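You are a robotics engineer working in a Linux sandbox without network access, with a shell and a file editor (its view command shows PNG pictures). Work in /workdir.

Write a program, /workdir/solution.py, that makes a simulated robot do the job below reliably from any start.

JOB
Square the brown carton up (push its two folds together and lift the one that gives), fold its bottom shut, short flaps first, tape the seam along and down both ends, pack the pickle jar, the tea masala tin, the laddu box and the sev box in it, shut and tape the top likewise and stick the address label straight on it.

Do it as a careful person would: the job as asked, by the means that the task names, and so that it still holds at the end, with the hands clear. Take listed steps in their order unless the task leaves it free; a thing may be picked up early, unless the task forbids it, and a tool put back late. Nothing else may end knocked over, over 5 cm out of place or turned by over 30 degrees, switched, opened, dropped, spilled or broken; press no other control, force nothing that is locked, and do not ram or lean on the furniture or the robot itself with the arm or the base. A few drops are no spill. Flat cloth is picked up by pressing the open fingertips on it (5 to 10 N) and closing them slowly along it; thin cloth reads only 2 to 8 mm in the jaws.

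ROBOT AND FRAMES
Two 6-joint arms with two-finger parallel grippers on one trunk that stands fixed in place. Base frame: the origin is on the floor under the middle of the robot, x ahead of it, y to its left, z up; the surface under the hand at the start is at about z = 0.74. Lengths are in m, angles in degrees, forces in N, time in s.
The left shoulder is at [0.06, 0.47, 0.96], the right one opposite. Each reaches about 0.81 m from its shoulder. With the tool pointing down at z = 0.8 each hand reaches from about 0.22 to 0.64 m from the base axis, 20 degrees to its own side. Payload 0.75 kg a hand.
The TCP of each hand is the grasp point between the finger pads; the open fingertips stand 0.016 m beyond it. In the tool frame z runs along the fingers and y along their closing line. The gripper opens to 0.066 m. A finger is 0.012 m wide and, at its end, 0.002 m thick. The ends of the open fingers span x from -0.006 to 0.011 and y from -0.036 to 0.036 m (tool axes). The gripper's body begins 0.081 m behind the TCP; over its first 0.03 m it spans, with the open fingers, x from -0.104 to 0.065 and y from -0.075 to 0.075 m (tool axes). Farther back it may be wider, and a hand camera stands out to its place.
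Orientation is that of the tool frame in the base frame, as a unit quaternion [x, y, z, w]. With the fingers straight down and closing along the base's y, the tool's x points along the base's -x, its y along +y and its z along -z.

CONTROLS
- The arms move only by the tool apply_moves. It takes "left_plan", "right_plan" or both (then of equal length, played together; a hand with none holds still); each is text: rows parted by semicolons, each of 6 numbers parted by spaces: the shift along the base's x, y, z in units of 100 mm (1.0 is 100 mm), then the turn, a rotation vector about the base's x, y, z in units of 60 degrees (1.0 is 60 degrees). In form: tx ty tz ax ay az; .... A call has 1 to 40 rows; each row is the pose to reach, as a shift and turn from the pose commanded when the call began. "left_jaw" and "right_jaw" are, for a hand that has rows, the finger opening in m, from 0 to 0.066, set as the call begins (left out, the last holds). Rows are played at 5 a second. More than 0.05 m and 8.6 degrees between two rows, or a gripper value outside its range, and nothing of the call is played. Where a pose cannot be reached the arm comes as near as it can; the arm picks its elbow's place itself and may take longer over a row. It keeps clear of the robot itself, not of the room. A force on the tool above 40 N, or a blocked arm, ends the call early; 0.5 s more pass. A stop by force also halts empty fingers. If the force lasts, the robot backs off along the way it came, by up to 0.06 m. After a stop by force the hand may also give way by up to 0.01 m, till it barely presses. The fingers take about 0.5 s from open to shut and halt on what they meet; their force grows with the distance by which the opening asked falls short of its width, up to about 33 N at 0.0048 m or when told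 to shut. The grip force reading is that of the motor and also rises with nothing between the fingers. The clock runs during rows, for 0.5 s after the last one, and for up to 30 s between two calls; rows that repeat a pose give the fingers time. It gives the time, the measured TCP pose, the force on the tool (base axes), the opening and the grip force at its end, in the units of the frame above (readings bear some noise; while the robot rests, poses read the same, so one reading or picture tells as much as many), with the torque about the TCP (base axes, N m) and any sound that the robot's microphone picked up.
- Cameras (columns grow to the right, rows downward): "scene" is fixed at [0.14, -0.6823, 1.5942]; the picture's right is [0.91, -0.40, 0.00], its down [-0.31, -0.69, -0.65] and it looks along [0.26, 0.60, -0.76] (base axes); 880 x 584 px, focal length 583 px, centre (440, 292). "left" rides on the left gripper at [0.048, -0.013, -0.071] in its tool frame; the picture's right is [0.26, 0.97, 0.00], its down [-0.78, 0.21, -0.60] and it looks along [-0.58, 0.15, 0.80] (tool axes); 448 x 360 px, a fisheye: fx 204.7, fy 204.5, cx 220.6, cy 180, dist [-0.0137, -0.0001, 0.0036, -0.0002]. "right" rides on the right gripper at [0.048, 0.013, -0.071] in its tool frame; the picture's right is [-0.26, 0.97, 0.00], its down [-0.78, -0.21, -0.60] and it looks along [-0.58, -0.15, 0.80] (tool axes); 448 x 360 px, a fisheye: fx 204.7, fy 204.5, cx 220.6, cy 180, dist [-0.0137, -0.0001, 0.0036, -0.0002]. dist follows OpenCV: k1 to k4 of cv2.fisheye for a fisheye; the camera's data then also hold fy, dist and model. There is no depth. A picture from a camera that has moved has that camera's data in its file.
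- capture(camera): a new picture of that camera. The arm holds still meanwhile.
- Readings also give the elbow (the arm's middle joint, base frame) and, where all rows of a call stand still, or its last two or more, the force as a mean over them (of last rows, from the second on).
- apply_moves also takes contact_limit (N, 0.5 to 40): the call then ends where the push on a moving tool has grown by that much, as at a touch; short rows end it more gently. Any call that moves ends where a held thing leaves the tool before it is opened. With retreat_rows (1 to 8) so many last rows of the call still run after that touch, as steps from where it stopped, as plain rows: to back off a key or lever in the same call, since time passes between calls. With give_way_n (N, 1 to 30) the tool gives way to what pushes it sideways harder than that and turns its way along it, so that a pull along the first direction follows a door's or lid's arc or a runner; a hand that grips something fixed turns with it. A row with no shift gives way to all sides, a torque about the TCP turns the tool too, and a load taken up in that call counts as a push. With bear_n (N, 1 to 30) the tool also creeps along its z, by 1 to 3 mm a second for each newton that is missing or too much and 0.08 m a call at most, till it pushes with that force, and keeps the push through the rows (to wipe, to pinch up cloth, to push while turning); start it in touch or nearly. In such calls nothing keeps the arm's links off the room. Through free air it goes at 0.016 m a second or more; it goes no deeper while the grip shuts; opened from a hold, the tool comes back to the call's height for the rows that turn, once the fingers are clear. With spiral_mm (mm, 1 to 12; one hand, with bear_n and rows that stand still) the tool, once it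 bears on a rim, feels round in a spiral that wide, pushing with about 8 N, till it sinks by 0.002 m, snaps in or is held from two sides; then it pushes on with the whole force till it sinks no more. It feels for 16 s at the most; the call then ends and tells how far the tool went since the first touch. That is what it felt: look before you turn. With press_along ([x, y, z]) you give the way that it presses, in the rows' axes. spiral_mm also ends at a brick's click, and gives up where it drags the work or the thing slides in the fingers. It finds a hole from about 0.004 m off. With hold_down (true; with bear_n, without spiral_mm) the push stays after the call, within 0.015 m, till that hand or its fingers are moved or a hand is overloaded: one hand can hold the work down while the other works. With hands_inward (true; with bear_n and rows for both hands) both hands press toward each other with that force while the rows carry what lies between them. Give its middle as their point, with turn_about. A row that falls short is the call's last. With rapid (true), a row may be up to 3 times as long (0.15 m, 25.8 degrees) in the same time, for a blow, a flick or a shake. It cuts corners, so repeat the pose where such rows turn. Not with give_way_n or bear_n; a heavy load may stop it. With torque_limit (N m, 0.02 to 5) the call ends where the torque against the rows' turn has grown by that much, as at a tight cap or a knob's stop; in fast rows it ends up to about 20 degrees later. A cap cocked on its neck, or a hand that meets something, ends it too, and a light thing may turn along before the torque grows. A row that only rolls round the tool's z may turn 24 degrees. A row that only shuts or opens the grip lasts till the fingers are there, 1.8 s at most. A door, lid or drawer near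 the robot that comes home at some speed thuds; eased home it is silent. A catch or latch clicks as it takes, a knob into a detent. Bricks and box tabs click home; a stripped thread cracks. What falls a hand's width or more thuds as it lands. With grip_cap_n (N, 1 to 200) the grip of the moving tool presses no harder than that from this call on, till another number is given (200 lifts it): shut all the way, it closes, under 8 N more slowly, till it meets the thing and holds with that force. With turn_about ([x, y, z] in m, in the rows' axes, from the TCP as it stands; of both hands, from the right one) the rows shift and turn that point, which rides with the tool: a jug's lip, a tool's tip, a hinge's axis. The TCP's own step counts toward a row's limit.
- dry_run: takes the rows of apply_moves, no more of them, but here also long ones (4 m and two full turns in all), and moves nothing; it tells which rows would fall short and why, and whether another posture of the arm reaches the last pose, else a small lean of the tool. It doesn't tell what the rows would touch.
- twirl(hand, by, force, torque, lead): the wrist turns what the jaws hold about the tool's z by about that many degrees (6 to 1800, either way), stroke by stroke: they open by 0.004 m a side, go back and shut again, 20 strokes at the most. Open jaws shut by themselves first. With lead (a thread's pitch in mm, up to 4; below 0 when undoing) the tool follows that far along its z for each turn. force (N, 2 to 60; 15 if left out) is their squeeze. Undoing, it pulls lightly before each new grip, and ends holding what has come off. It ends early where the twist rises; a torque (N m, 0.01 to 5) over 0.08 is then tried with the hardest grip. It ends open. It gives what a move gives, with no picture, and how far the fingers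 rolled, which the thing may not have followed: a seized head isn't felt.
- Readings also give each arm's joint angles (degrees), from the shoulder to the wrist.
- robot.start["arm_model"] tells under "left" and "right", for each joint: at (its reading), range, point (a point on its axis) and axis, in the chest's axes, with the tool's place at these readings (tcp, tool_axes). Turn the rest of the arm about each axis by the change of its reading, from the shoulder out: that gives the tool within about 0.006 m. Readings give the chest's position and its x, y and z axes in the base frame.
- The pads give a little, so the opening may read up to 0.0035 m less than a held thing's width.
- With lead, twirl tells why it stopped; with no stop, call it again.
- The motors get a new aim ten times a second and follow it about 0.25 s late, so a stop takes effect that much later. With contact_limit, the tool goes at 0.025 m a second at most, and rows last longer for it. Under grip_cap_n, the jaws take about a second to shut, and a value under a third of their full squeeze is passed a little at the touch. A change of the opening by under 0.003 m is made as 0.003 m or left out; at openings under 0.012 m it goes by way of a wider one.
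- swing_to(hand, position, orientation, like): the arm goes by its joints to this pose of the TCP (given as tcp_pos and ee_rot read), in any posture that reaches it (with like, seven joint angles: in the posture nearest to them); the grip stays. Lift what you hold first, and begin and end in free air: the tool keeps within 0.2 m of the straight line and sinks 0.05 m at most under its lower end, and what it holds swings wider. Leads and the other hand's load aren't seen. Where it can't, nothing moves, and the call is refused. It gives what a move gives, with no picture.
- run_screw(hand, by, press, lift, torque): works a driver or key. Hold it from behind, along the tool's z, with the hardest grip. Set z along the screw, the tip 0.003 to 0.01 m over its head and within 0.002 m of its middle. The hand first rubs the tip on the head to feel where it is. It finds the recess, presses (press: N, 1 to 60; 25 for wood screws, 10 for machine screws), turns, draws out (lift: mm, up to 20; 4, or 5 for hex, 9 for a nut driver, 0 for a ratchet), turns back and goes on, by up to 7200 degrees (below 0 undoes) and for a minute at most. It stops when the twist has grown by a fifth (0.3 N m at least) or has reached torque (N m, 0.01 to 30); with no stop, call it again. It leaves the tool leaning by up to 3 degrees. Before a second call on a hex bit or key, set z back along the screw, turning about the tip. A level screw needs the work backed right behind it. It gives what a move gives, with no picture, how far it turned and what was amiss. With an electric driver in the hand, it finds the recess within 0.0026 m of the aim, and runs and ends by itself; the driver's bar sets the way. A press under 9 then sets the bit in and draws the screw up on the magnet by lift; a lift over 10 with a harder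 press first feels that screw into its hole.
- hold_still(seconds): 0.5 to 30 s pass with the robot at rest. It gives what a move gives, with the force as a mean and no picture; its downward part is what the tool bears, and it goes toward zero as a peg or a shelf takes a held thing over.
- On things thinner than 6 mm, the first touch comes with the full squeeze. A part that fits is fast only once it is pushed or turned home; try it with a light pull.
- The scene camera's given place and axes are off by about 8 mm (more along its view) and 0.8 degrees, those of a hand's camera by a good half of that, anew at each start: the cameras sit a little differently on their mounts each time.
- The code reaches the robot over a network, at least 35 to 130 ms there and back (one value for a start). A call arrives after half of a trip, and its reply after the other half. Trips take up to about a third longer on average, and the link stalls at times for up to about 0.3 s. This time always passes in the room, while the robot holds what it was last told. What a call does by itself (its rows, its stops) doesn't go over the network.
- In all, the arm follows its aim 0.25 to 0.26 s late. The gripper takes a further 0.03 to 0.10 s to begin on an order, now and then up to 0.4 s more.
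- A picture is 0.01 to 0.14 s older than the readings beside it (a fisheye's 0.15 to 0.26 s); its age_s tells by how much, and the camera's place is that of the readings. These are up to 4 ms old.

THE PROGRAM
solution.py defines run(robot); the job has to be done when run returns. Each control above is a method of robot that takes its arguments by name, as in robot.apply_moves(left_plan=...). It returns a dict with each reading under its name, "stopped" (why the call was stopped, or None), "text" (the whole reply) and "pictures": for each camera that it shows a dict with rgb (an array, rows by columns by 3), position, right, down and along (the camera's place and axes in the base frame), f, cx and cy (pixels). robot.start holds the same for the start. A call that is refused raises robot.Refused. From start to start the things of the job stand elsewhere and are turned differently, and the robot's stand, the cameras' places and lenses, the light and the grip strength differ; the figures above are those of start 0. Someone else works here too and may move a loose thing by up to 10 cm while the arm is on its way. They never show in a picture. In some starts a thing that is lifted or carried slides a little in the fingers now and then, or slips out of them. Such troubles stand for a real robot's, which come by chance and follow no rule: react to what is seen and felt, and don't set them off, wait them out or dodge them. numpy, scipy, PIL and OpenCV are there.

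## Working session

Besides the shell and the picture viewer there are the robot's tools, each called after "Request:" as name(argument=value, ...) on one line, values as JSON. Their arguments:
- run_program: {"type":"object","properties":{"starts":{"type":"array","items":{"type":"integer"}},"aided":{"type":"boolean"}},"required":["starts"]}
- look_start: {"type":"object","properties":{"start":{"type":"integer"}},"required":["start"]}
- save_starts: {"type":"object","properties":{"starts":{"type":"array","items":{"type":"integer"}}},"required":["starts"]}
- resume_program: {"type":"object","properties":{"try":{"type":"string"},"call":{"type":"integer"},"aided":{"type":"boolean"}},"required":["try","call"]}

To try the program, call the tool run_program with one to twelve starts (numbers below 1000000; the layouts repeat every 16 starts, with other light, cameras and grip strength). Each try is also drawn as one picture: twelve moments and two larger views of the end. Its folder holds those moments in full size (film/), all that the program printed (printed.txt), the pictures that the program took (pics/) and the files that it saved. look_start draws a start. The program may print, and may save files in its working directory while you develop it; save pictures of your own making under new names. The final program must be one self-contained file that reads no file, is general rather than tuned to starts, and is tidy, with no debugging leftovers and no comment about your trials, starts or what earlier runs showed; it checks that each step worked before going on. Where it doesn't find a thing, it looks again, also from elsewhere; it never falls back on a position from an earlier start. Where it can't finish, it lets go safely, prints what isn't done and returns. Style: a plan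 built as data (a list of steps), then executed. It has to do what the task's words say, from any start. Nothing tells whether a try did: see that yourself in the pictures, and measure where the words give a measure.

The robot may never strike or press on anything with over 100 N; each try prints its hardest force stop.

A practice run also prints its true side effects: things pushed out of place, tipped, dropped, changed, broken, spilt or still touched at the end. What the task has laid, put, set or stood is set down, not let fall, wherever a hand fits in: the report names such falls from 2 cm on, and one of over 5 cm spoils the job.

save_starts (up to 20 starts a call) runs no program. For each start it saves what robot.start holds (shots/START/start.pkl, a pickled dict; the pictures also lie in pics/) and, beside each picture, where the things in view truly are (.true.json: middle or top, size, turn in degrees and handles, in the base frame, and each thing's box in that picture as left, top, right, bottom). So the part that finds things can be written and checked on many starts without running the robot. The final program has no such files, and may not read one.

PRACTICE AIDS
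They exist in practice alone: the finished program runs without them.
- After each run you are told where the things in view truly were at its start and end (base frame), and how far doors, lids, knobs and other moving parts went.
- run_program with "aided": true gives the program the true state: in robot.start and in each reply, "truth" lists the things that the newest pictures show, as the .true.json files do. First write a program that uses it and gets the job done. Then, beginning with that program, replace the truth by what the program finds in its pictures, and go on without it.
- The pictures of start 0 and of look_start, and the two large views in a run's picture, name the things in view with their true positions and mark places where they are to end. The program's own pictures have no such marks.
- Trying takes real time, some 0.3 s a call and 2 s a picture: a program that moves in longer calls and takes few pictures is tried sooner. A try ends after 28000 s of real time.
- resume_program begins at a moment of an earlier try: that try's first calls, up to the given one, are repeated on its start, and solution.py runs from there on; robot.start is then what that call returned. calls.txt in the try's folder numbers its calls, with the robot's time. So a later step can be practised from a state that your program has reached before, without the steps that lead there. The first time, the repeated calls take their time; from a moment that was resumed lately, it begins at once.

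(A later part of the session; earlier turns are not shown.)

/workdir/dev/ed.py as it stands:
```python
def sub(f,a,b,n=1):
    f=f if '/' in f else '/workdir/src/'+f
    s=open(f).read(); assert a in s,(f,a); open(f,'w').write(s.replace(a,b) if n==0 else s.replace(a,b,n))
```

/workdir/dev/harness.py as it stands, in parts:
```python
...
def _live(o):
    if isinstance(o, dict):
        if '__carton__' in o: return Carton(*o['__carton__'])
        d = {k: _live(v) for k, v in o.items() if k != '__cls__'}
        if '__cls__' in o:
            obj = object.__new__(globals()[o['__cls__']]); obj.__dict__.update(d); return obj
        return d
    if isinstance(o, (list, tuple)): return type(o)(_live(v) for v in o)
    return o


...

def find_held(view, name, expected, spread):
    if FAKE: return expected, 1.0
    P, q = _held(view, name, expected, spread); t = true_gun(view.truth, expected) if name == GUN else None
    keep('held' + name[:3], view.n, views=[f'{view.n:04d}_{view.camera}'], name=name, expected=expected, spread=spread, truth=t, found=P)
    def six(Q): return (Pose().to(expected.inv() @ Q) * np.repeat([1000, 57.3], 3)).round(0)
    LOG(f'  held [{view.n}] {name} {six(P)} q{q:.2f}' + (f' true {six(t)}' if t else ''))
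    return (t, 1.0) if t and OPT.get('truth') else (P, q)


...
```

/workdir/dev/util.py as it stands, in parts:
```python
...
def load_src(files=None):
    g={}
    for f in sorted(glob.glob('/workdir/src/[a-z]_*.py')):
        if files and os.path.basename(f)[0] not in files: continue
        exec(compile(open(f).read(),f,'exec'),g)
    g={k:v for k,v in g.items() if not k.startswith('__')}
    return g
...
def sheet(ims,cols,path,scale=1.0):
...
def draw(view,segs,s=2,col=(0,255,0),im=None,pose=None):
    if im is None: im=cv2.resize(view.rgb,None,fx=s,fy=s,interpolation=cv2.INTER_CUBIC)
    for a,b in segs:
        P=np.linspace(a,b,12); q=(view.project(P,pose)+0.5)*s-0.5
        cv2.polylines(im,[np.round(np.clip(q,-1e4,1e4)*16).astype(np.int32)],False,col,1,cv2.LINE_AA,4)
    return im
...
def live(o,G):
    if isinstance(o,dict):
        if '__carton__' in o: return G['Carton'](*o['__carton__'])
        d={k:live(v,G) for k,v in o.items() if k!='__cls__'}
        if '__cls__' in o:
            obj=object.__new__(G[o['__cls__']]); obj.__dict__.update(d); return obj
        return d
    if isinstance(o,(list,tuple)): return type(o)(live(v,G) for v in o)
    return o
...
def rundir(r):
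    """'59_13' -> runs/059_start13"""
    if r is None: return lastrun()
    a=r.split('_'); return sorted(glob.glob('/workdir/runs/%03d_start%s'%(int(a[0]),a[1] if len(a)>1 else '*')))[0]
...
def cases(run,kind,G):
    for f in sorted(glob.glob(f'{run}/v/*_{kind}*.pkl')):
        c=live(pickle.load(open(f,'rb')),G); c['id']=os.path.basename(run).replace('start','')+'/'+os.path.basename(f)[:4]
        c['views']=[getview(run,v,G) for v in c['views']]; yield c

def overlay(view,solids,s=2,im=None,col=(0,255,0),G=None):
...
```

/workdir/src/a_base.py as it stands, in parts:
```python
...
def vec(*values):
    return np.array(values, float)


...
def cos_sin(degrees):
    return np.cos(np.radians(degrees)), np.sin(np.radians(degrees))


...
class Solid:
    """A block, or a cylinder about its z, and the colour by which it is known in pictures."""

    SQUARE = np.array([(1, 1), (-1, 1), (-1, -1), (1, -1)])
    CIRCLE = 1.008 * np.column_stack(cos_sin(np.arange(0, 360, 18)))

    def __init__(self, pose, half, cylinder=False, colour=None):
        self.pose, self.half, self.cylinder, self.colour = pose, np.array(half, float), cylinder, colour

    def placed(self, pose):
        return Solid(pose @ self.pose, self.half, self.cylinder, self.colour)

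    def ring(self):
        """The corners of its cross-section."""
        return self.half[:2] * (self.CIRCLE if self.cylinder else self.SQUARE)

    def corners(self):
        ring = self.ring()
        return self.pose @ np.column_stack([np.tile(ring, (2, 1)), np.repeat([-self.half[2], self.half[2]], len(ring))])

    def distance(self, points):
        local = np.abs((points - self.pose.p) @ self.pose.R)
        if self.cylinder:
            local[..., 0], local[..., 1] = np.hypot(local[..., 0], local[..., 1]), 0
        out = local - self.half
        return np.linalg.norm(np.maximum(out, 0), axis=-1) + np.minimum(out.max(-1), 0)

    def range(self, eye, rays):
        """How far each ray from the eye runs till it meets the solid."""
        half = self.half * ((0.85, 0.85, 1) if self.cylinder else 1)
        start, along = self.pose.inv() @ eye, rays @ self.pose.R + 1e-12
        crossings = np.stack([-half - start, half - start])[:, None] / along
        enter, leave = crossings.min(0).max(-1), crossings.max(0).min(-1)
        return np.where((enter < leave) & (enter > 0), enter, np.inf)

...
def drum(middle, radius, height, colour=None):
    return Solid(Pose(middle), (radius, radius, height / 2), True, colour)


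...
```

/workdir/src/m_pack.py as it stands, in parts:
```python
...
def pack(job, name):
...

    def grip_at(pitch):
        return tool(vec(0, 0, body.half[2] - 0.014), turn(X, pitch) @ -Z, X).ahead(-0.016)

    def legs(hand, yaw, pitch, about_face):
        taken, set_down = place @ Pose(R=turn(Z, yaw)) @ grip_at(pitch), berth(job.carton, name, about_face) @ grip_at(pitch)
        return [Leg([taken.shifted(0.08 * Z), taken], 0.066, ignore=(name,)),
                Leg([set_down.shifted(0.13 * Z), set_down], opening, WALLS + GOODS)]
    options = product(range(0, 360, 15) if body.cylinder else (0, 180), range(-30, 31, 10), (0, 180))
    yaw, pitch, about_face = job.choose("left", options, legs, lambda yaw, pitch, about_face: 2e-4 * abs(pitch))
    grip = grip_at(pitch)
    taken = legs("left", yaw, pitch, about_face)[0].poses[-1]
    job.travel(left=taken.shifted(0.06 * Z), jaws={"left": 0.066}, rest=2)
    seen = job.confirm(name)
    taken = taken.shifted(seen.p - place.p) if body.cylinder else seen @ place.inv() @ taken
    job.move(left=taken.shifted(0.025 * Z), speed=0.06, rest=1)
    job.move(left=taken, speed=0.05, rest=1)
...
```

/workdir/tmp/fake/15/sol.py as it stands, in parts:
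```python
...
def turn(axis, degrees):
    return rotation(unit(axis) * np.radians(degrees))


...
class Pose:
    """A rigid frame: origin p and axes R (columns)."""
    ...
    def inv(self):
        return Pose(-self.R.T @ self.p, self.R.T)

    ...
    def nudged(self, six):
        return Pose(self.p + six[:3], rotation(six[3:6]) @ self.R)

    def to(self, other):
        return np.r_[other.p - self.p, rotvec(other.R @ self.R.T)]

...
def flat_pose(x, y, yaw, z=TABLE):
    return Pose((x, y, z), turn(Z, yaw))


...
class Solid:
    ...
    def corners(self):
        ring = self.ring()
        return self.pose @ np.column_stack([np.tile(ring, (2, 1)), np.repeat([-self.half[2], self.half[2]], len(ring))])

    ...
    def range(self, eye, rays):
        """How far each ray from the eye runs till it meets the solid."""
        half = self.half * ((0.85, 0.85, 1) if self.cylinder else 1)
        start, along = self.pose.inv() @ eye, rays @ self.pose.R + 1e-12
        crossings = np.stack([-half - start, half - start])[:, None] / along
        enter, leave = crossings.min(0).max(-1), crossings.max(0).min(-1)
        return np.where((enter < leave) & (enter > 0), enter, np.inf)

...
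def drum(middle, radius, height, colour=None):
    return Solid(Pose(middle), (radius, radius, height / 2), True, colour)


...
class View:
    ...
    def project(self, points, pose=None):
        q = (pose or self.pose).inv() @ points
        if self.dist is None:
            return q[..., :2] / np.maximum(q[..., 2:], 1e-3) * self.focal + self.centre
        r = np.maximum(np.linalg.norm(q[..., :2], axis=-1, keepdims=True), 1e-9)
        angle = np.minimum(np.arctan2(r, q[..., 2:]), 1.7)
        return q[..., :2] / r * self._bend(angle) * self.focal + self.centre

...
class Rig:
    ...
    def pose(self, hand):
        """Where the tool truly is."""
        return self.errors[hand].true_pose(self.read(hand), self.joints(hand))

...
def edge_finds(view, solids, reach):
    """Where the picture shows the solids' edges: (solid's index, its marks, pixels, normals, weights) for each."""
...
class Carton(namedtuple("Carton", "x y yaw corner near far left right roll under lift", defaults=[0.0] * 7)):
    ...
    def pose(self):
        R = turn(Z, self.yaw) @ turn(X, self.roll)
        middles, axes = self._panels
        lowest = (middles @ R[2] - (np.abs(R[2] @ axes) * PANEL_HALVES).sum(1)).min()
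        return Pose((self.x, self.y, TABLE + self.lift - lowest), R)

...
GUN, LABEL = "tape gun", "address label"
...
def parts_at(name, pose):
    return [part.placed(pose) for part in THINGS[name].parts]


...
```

View /workdir/tmp/a.png

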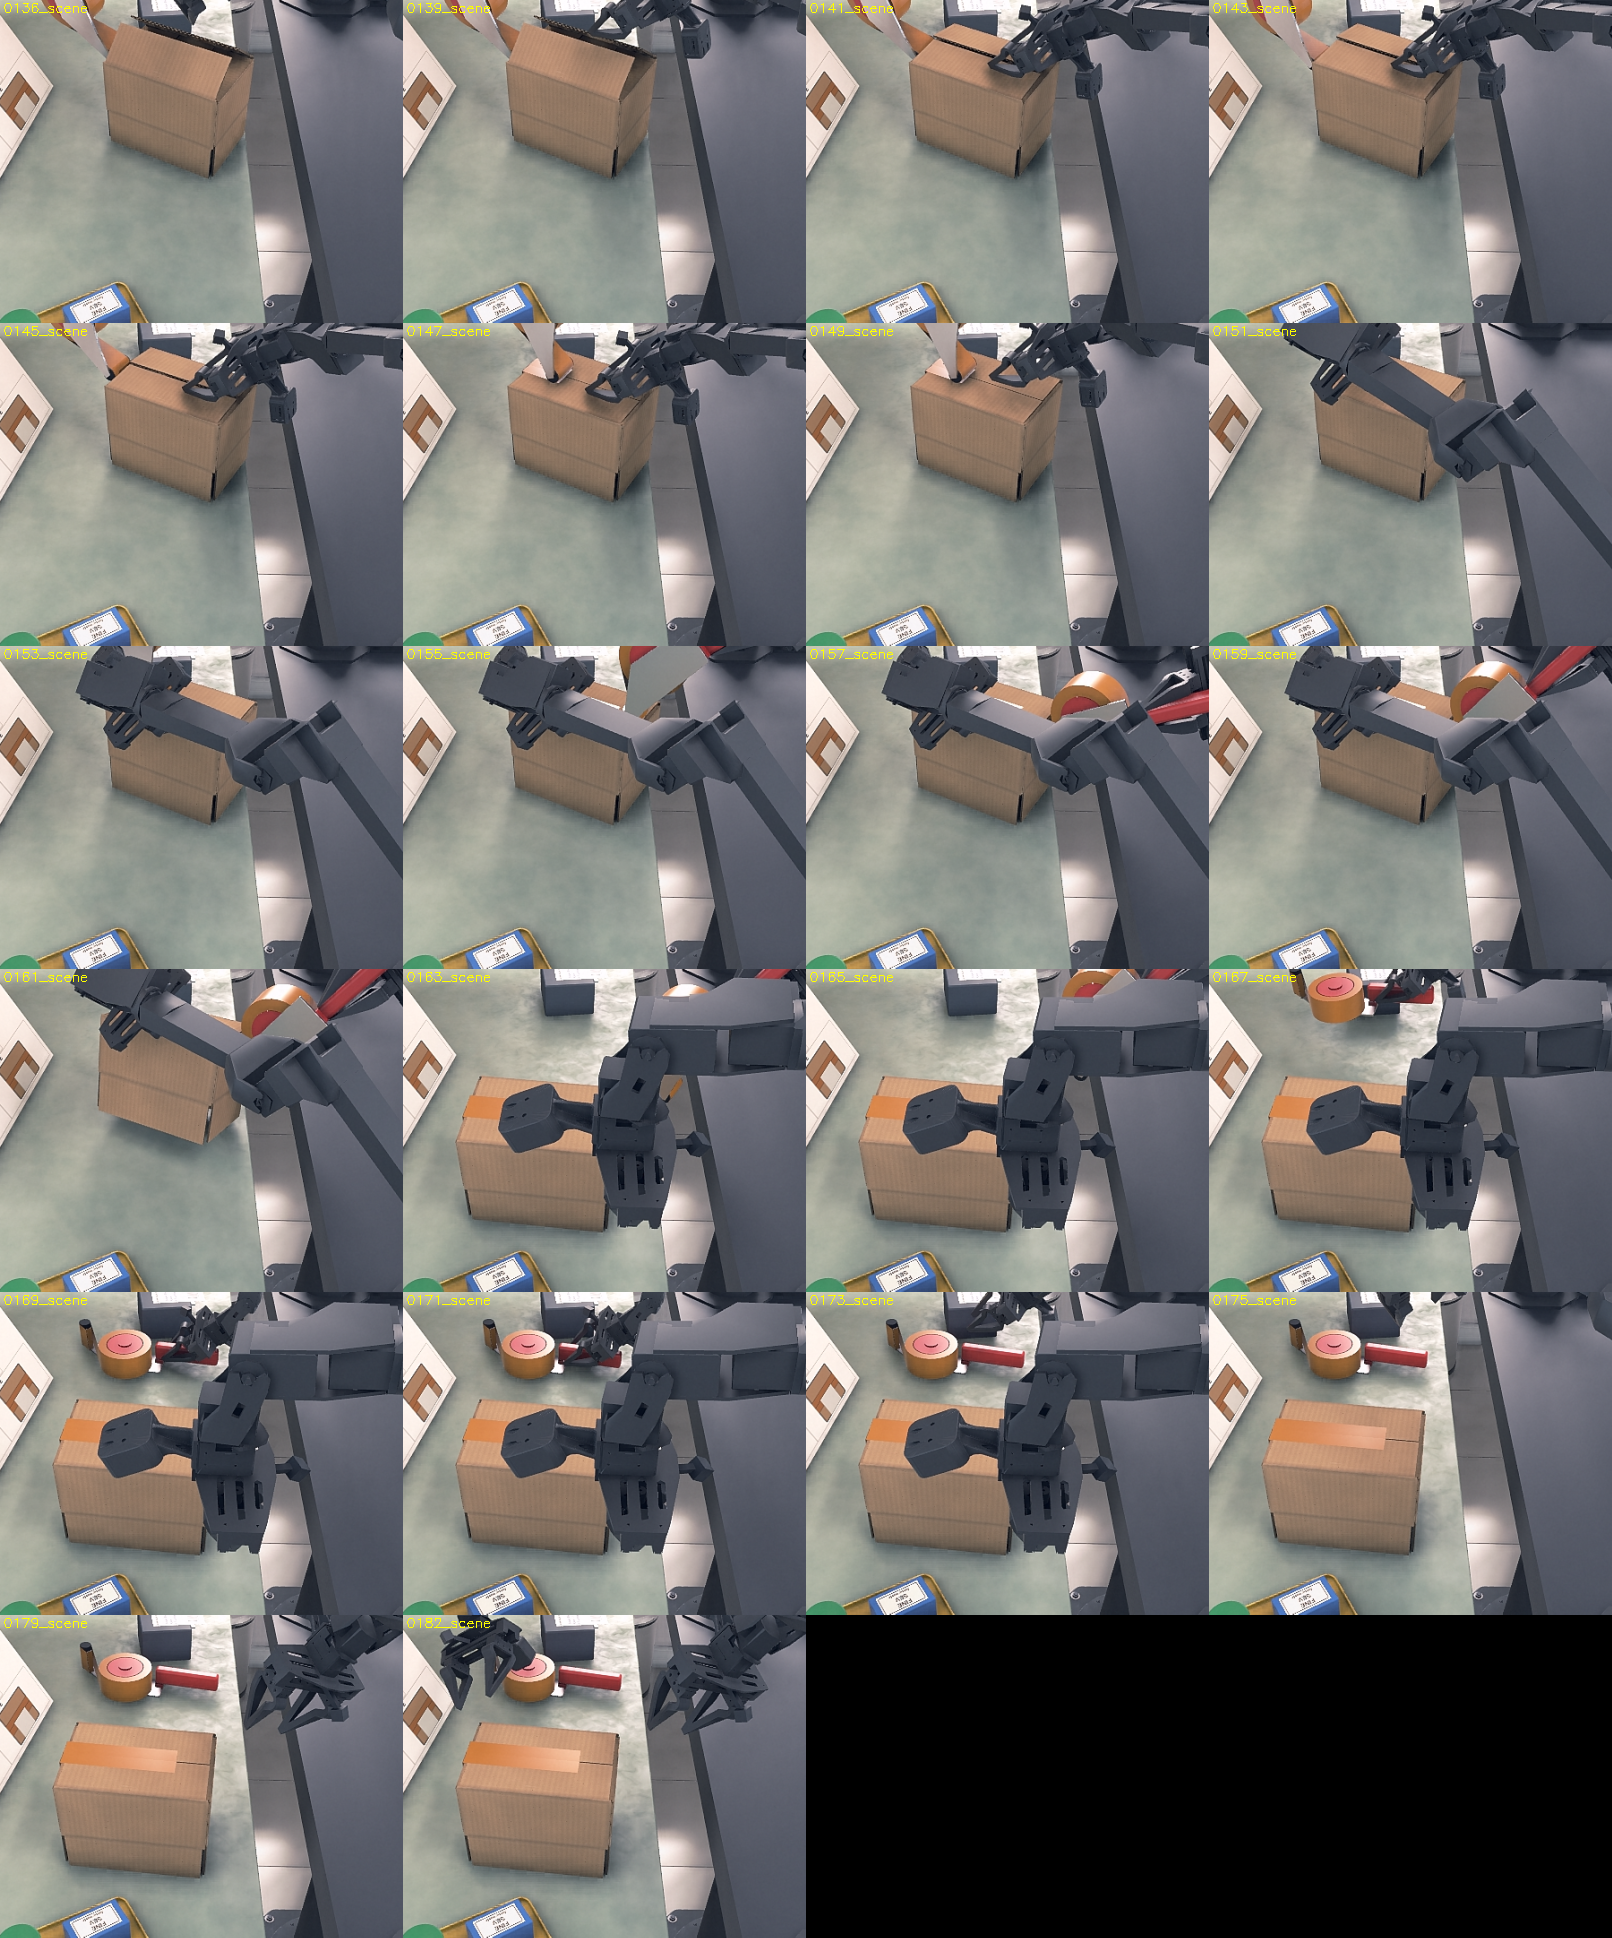

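```bash
cd /workdir/dev; python3 show.py -r 63_1 -k scene -n 151,153,159,161,163,179 -crop 330,90,560,290 -s 1.3 -c 3; grep -n "anchor" -B2 -A12 ../old/dev2/e_31.py | head -80
```

```text
/workdir/runs/063_start1 6
```

View /workdir/tmp/a.png

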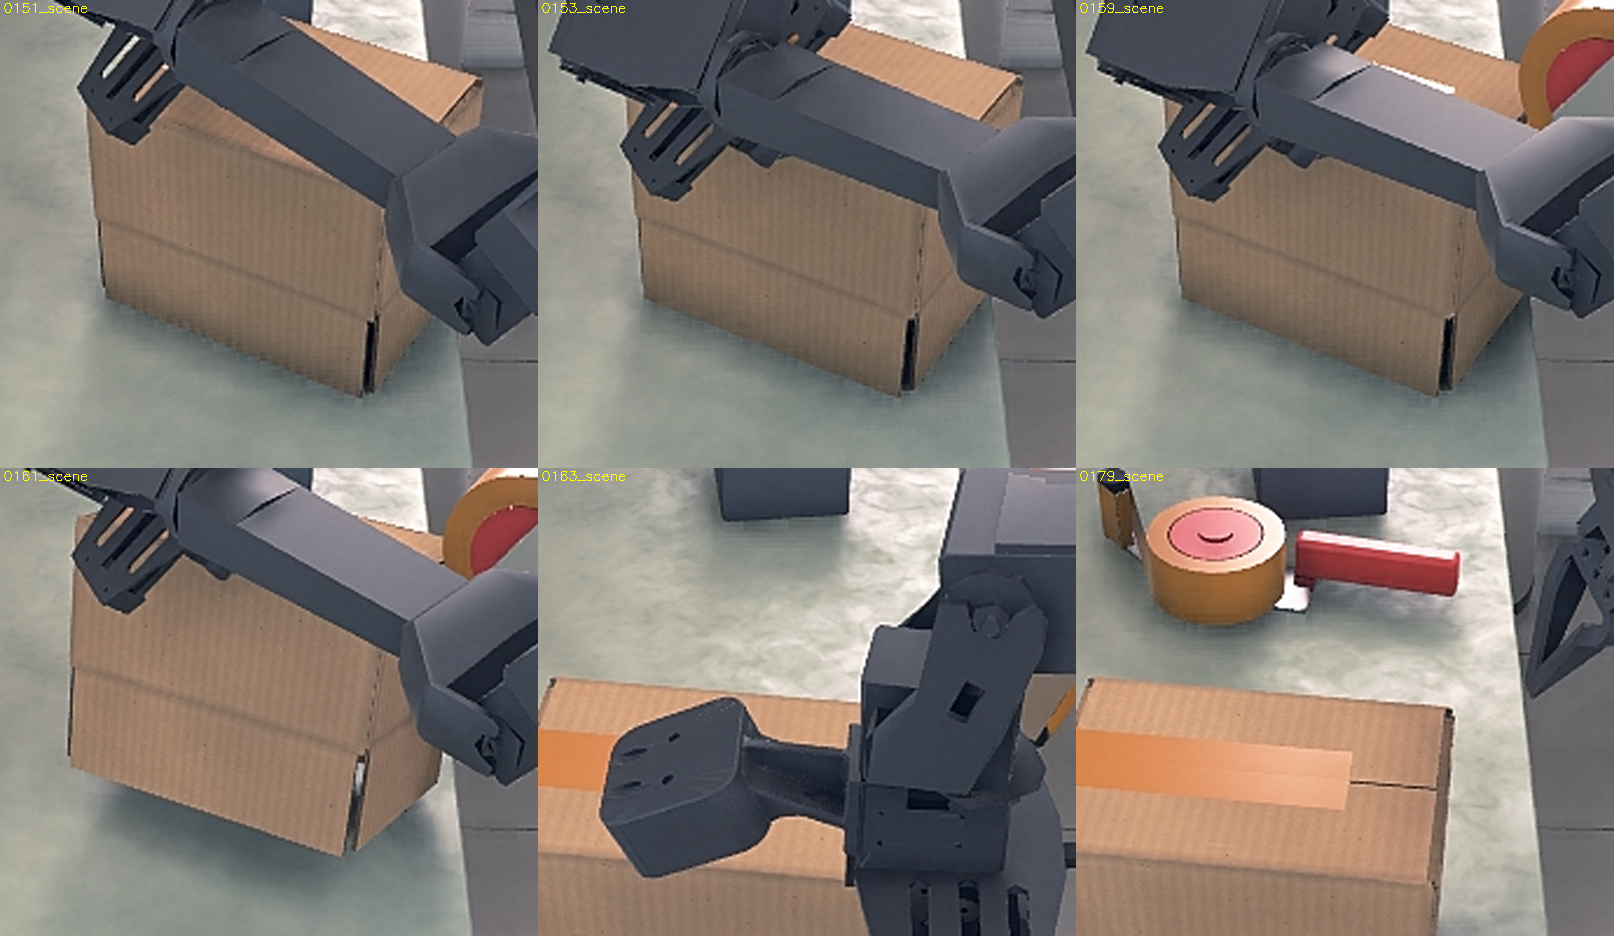

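```bash
cd /workdir/dev; python3 show.py -r 63_1 -n 128,130,137,176,177,180,183 -s 0.9 -c 4; cat ../old/dev2/e_31.py | head -70
```

```text
/workdir/runs/063_start1 7
exec(open('/workdir/dev/lib1.py').read())
def run(robot):
    robot=Spy(robot); rig=Rig(robot); S=load_state(rig); K=S['K']; end='bottom'; F=top_frame(K,end); V=S['V']
    grip=S['grip']
    def P(pts): return [gun_at(F,*p)@grip for p in pts]
    def go(tag,*pts,free=False,cams=('scene',),**k):
        rig.move(right=P(pts),speed=0.05,spin=20,rest=1,free=free,**k)
        for c in cams: rig.view(c)
        if cams: gunlog(rig,F,tag)
    le=-14
    go('lift',(0.07,0.035,0),(0.135,0.03,0),(0.14,-0.02,-8),(0.135,-0.02,le),free=True)
    for pen in (0.02,0.035,0.048):
        go('press',(0.118-pen,-0.025,le),cams=())
        go(f'down {pen}',(0.118-pen,-0.055,le),cams=())
        go(f'up {pen}',(0.118-pen,-0.022,le))
    TRUE_CARTON(rig,'k',old=K)
    go('off',(0.135,-0.02,le),(0.135,0.03,0),(0.085,0.03,0),free=True)
    go('press top',(0.085,0.003,0))
    go('back',(0.105,0.0,-5),(0.108,-0.003,-12),(0.1,-0.01,le),(0.092,-0.02,le))
    go('back down',(0.092,-0.055,le))
    go('off',(0.135,-0.05,le),(0.135,0.035,0),(0.07,0.04,0),(0.0,0.04,25),(-0.09,0.04,55),(-0.145,0.03,62),(-0.145,-0.03,65),free=True)
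    for pen in (0.015,0.03):
        go('press end',(-0.123+pen,-0.03,65),cams=())
        go(f'down {pen}',(-0.123+pen,-0.065,65))
        go(f'off',(-0.14,-0.065,65),(-0.14,-0.03,65),cams=())
    go('away',(-0.16,0.05,40),free=True,cams=())
    rig.move(left=V[0]); rig.travel(right=S['G'].shifted(Z*0.15)@GRIP,speed=0.15,spin=30); K=TRUE_CARTON(rig,'done',old=K)
    inspect(rig,F,[((-0.1,0,-0.02),(1,-0.2,-0.9),0.17)])
    G=S['G']; rig.move(right=G.shifted(Z*0.03)@GRIP,rest=1); rig.move(right=G@GRIP,speed=0.04,rest=1,free=False); rig.move(jaws={'right':0.06},rest=3); rig.load['right']=np.zeros((0,4)); rig.move(right=rig.goal('right').shifted(Z*0.1))
    peek(rig,'right',F@vec(0.108,0,-0.03),F.R@vec(-0.6,0.8,-0.4),0.17)
```

View /workdir/tmp/a.png

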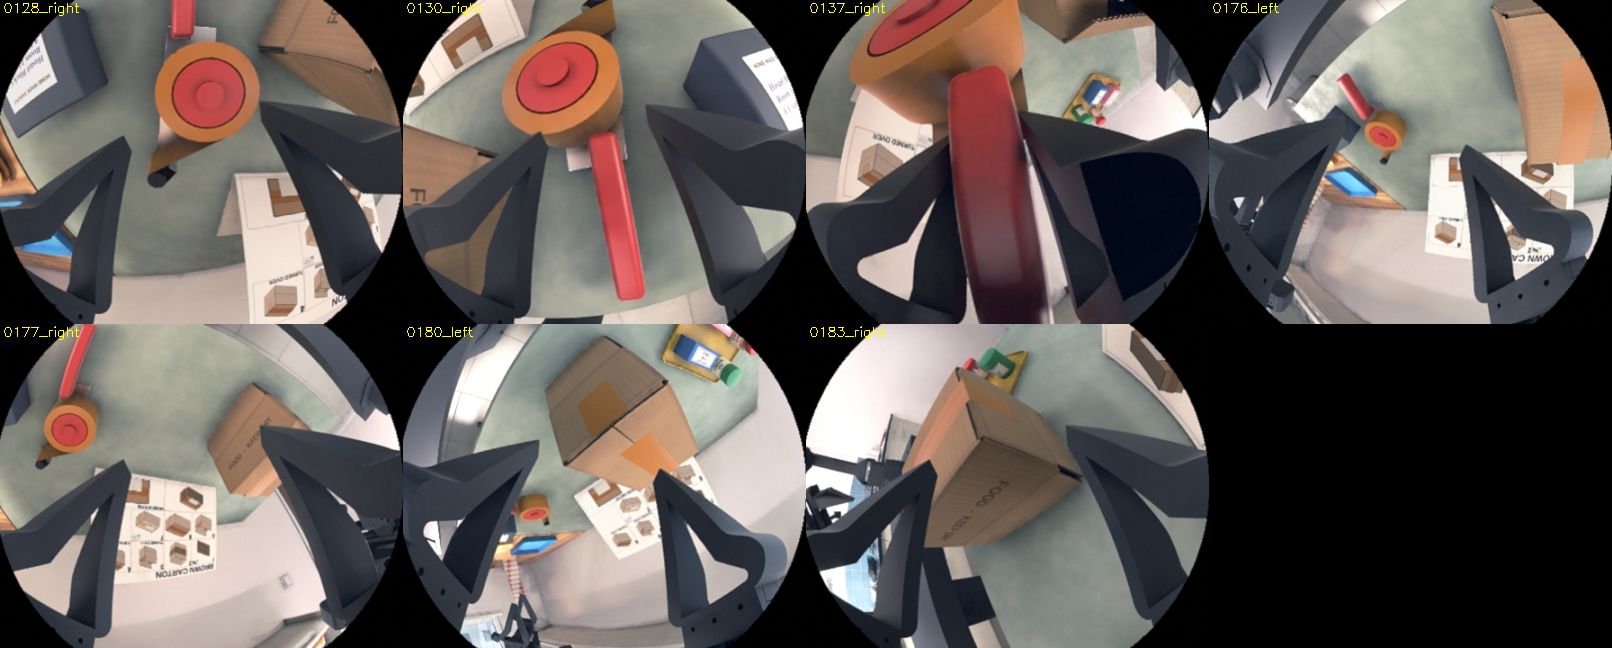

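```bash
cd /workdir/dev; cat > t_gun.py <<'E'
from util import *
G=load_src(); G['LOG']=print; globals().update(G)
run=rundir('63_1'); ims=[]
def wire(solids):
    segs=[]
    for s in solids:
        c=s.corners(); n=len(c)//2
        for k in (0,n): segs+=[(c[k+i],c[k+(i+1)%n]) for i in range(n)]
        if n==4: segs+=[(c[i],c[i+n]) for i in range(n)]
    return segs
for kind in ('findtap','heldtap'):
  for c in cases(run,kind,G):
    v=c['views'][0]
    im=draw(v,wire(parts_at(GUN,c['found'])),2); im=draw(v,wire(parts_at(GUN,c['truth'])),2,(255,255,255),im); ims.append(im)
    print([t for t in v.truth if 'gun' in t['name']])
sheet(ims,2,'/workdir/tmp/a.png')
E
python3 t_gun.py
```

```text
[{'name': 'red tape gun', 'centre': [0.446, -0.28, 0.769], 'size': [0.307, 0.125, 0.058], 'yaw': -7.0, 'tilt': 0, 'foot_top_z': [0.74, 0.798], 'handles': [[0.351, -0.285, 0.769]]}]
[{'name': 'red tape gun', 'centre': [0.446, -0.28, 0.769], 'size': [0.307, 0.125, 0.058], 'yaw': -7.0, 'tilt': 0, 'foot_top_z': [0.74, 0.798], 'handles': [[0.351, -0.285, 0.769]]}]
[{'name': 'red tape gun', 'centre': [0.572, -0.204, 0.994], 'size': [0.307, 0.125, 0.058], 'yaw': -180.0, 'tilt': 82, 'foot_top_z': [0.828, 1.16], 'handles': [[0.583, -0.195, 1.088]]}]
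```

View /workdir/tmp/a.png

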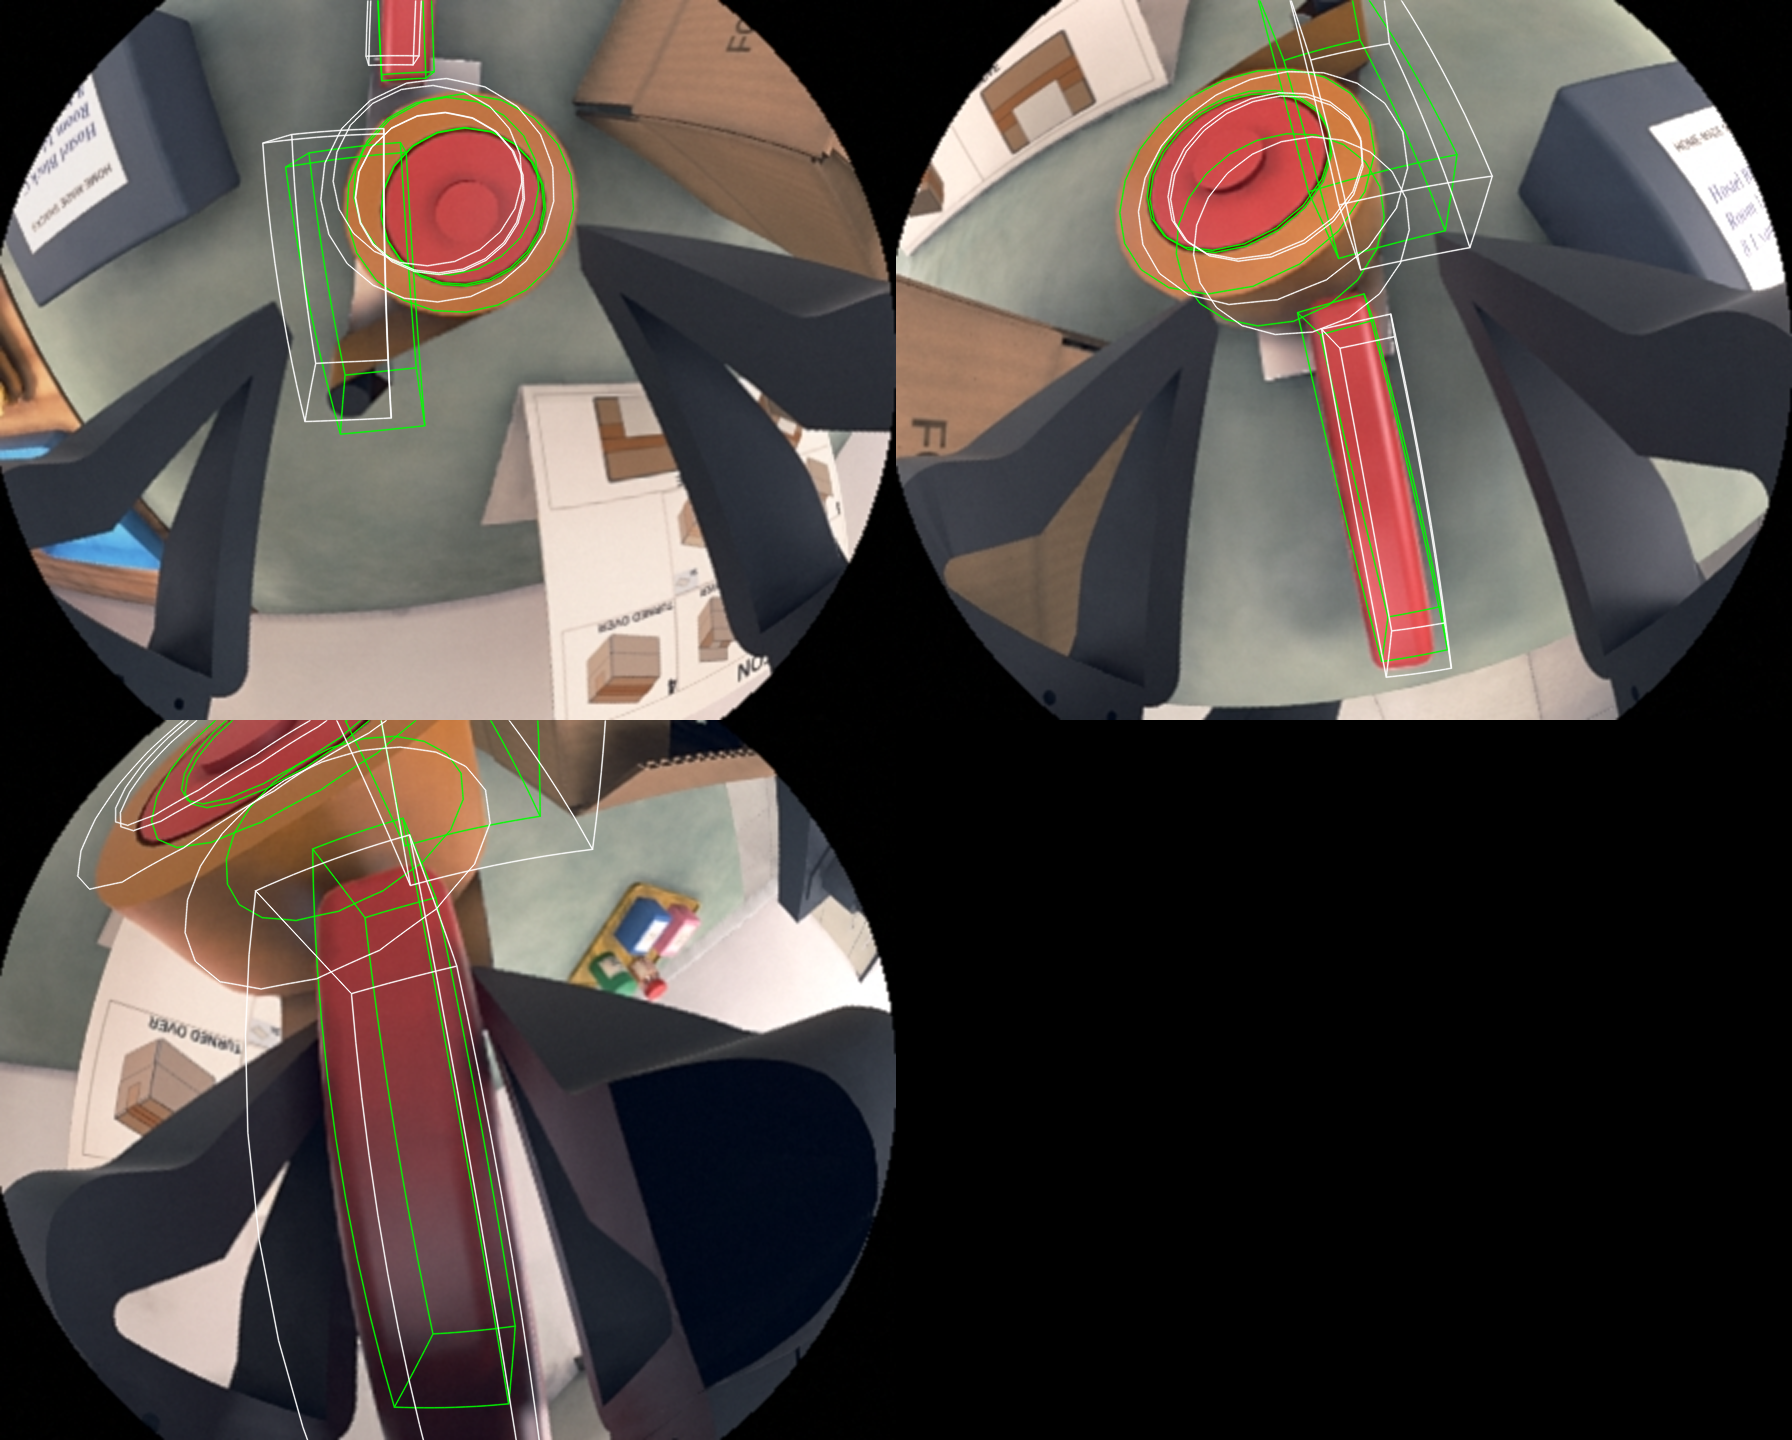

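```bash
cd /workdir/dev; python3 - <<'E'
from ed import sub
sub('a_base.py','''    """A block, or a cylinder about its z, and the colour by which it is known in pictures."""

    SQUARE = np.array([(1, 1), (-1, 1), (-1, -1), (1, -1)])
    CIRCLE = 1.008 * np.column_stack(cos_sin(np.arange(0, 360, 18)))

    def __init__(self, pose, half, cylinder=False, colour=None):
        self.pose, self.half, self.cylinder, self.colour = pose, np.array(half, float), cylinder, colour

    def placed(self, pose):
        return Solid(pose @ self.pose, self.half, self.cylinder, self.colour)

    def ring(self):
        """The corners of its cross-section."""
        return self.half[:2] * (self.CIRCLE if self.cylinder else self.SQUARE)
''','''    """A block, its edges along z rounded or not, and the colour by which it is known in pictures."""

    SQUARE = np.array([(1, 1), (-1, 1), (-1, -1), (1, -1)])
    CIRCLE = 1.008 * np.column_stack(cos_sin(np.arange(9, 360, 18)))

    def __init__(self, pose, half, rounding=0.0, colour=None):
        self.pose, self.half, self.rounding, self.colour = pose, np.array(half, float), rounding, colour

    def placed(self, pose):
        return Solid(pose @ self.pose, self.half, self.rounding, self.colour)

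    def ring(self):
        """The corners of its cross-section."""
        corners = (self.half[:2] - self.rounding) * self.SQUARE
        return np.repeat(corners, 5, 0) + self.rounding * self.CIRCLE if self.rounding else corners
''')
sub('a_base.py','''        local = np.abs((points - self.pose.p) @ self.pose.R)
        if self.cylinder:
            local[..., 0], local[..., 1] = np.hypot(local[..., 0], local[..., 1]), 0
        out = local - self.half
''','''        out = np.abs((points - self.pose.p) @ self.pose.R) - self.half
        if self.rounding:
            out[..., :2] = np.linalg.norm(np.maximum(out[..., :2] + self.rounding, 0), axis=-1, keepdims=True) * (1, 0) - self.rounding
''')
sub('a_base.py','half = self.half * ((0.85, 0.85, 1) if self.cylinder else 1)','half = self.half - self.rounding * vec(0.15, 0.15, 0)')
sub('a_base.py','(radius, radius, height / 2), True, colour)','(radius, radius, height / 2), radius, colour)')
sub('m_pack.py','body.cylinder','body.rounding',0)
sub('./harness.py',"            obj = object.__new__(globals()[o['__cls__']]); obj.__dict__.update(d); return obj","            if 'cylinder' in d: d['rounding'] = d['half'][0] if d.pop('cylinder') else 0.0\n            obj = object.__new__(globals()[o['__cls__']]); obj.__dict__.update(d); return obj")
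sub('./util.py',"            obj=object.__new__(G[o['__cls__']])","            if 'cylinder' in d: d['rounding'] = d['half'][0] if d.pop('cylinder') else 0.0\n            obj=object.__new__(G[o['__cls__']])")
E
grep -n "cylinder" ../src/*.py; ls ../runs | tail -12; ls ../runs/0{59,60,61,62,63}*/v | grep -i "tap"
```

```text
053_start1
054_start1
055_start1
056_start1
057_start1
058_start1
059_start1
059_start13
060_start1
061_start1
062_start1
063_start1
0040_findtap.pkl
0128_findtap.pkl
0130_findtap.pkl
0136_heldtap.pkl
0128_findtap.pkl
0130_findtap.pkl
0137_heldtap.pkl
```

```bash
cd /workdir/dev; cat > t_gun2.py <<'E'
from util import *
G=load_src(); G['LOG']=print; globals().update(G)
def wire(solids):
    segs=[]
    for s in solids:
        c=s.corners(); n=len(c)//2
        for k in (0,n): segs+=[(c[k+i],c[k+(i+1)%n]) for i in range(n)]
        if n==4: segs+=[(c[i],c[i+n]) for i in range(n)]
    return segs
C=[c for r in ('62_1','63_1') for k in ('findtap','heldtap') for c in cases(rundir(r),k,G)]+list(cases(rundir('59_1'),'findtap',G))+list(cases(rundir('60_1'),'findtap',G))
V=[(v,c) for c in C for v in c['views']]
print([(c['id'],v.n) for v,c in V])
def parts(s):
    rx,ry,rr,hr,hz,x0,x1,hy,hw,hh,ro,hc,rh,rl=s
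    return [Solid(Pose(((x0+x1)/2,hy,hc),turn(Y,90)),(hh,hw,(x1-x0)/2),ro,'red'),drum((rx,ry,0),rr,rh,'orange'),drum((rx,ry,hz),hr,0.002,'red'),drum((0,0,0),0.012,rl,'dark')]
s0=np.array([-.109,.06,.052,.037,.0245,-.292,-.172,.034,.011,.0175,.006,0,.048,.054]); ss=np.array([3,3,1,2,1,4,4,3,.5,3,2,1,.5,2])*1e-3
def pose(c,p):
    if 'expected' in c: return c['truth']@Pose().nudged(np.r_[p[0],p[3]*.2,p[1],p[4]*.1,np.radians(p[2]),p[5]*.1])
    return c['found']@flat_pose(p[0],p[1],p[2],p[3]*.2)
P=np.zeros((len(V),6)); s=s0.copy(); ps=np.array([.01,.01,5,.01,.1,.1])
for it,reach in enumerate((14,10,7,5,4,3,2.5)):
    F=[edge_finds(v,[q.placed(pose(c,p)) for q in parts(s)],reach) for (v,c),p in zip(V,P)]
    def res(x):
        s_,P_=x[:len(s0)],x[len(s0):].reshape(-1,6); out=[(s_-s0)/ss*2,(P_/ps).ravel()]; old=parts(s); new=parts(s_)
        for (v,c),p,fs in zip(V,P_,F):
            for i,m,found,normal,w in fs:
                a,b=old[i],new[i]; core=np.clip(m[:,:2],-(a.half[:2]-a.rounding),a.half[:2]-a.rounding)
                mm=np.c_[core*(b.half[:2]-b.rounding+1e-9)/(a.half[:2]-a.rounding+1e-9)+(m[:,:2]-core)*b.rounding/a.rounding,m[:,2]*b.half[2]/a.half[2]]
                out.append(((v.project(pose(c,p)@(b.pose@mm))-found)*normal).sum(1)*np.nan_to_num(w))
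        return np.concatenate(out)
    r=least_squares(res,np.r_[s,P.ravel()],loss='cauchy',f_scale=reach/3,x_scale=np.r_[ss,np.tile(ps,len(V))],max_nfev=12)
    s,P=r.x[:len(s0)],r.x[len(s0):].reshape(-1,6); print(reach,(s*1000).round(1))
ims=[]
for (v,c),p in zip(V,P):
    Q=pose(c,p); print(c['id'],(Pose().to(c['truth'].inv()@Q)*np.repeat([1000,57.3],3)).round(1))
    ims.append(overlay(v,[q.placed(Q) for q in parts(s)],2,G=G))
sheet(ims[-6:],3,'/workdir/tmp/a.png',0.65)
E
python3 t_gun2.py
```

```text
[('062_1/0128', 128), ('062_1/0130', 130), ('062_1/0136', 136), ('063_1/0128', 128), ('063_1/0130', 130), ('063_1/0137', 137), ('060_1/0040', 38), ('060_1/0040', 40)]
14 [-108.    56.    52.1   36.4   22.6 -295.1 -169.2   29.8   10.8   16.6    5.5   -0.8   48.    54.1]
10 [-106.8   57.2   52.3   36.6   22.9 -296.3 -167.3   31.1   10.9   16.4    6.2   -2.7   48.    54. ]
7 [-108.4   57.8   52.3   36.6   23.  -298.  -168.8   31.5   10.9   16.7    6.2   -3.5   48.    54. ]
5 [-109.3   58.    52.3   36.6   23.1 -299.4 -169.4   31.7   11.    16.6    5.9   -4.    48.    54. ]
4 [-109.4   58.    52.3   36.5   23.1 -299.1 -169.8   31.6   11.    17.2    6.1   -4.3   48.    54. ]
3 [-110.    57.3   52.2   36.5   23.2 -299.6 -170.    30.8   11.    17.2    6.2   -4.5   48.    54. ]
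2.5 [-110.4   57.3   52.2   36.5   23.3 -300.5 -170.4   30.7   11.1   17.3    6.3   -4.4   48.    54. ]
062_1/0128 [8.1 8.6 1.5 0.  0.  0.2]
062_1/0130 [ 8.9  9.6 -0.7  0.   0.   0.3]
062_1/0136 [  4.   -1.2 -10.   -0.6   1.4  -0.5]
063_1/0128 [8.  9.1 1.6 0.  0.  0.2]
063_1/0130 [ 8.8  9.4 -0.8  0.   0.   0.3]
063_1/0137 [  4.4  -0.6 -10.   -0.7   1.3  -0.2]
060_1/0040 [ 8.7 10.5 -1.3  0.   0.   0.2]
060_1/0040 [10.9 13.6  0.5  0.   0.   2.2]
```

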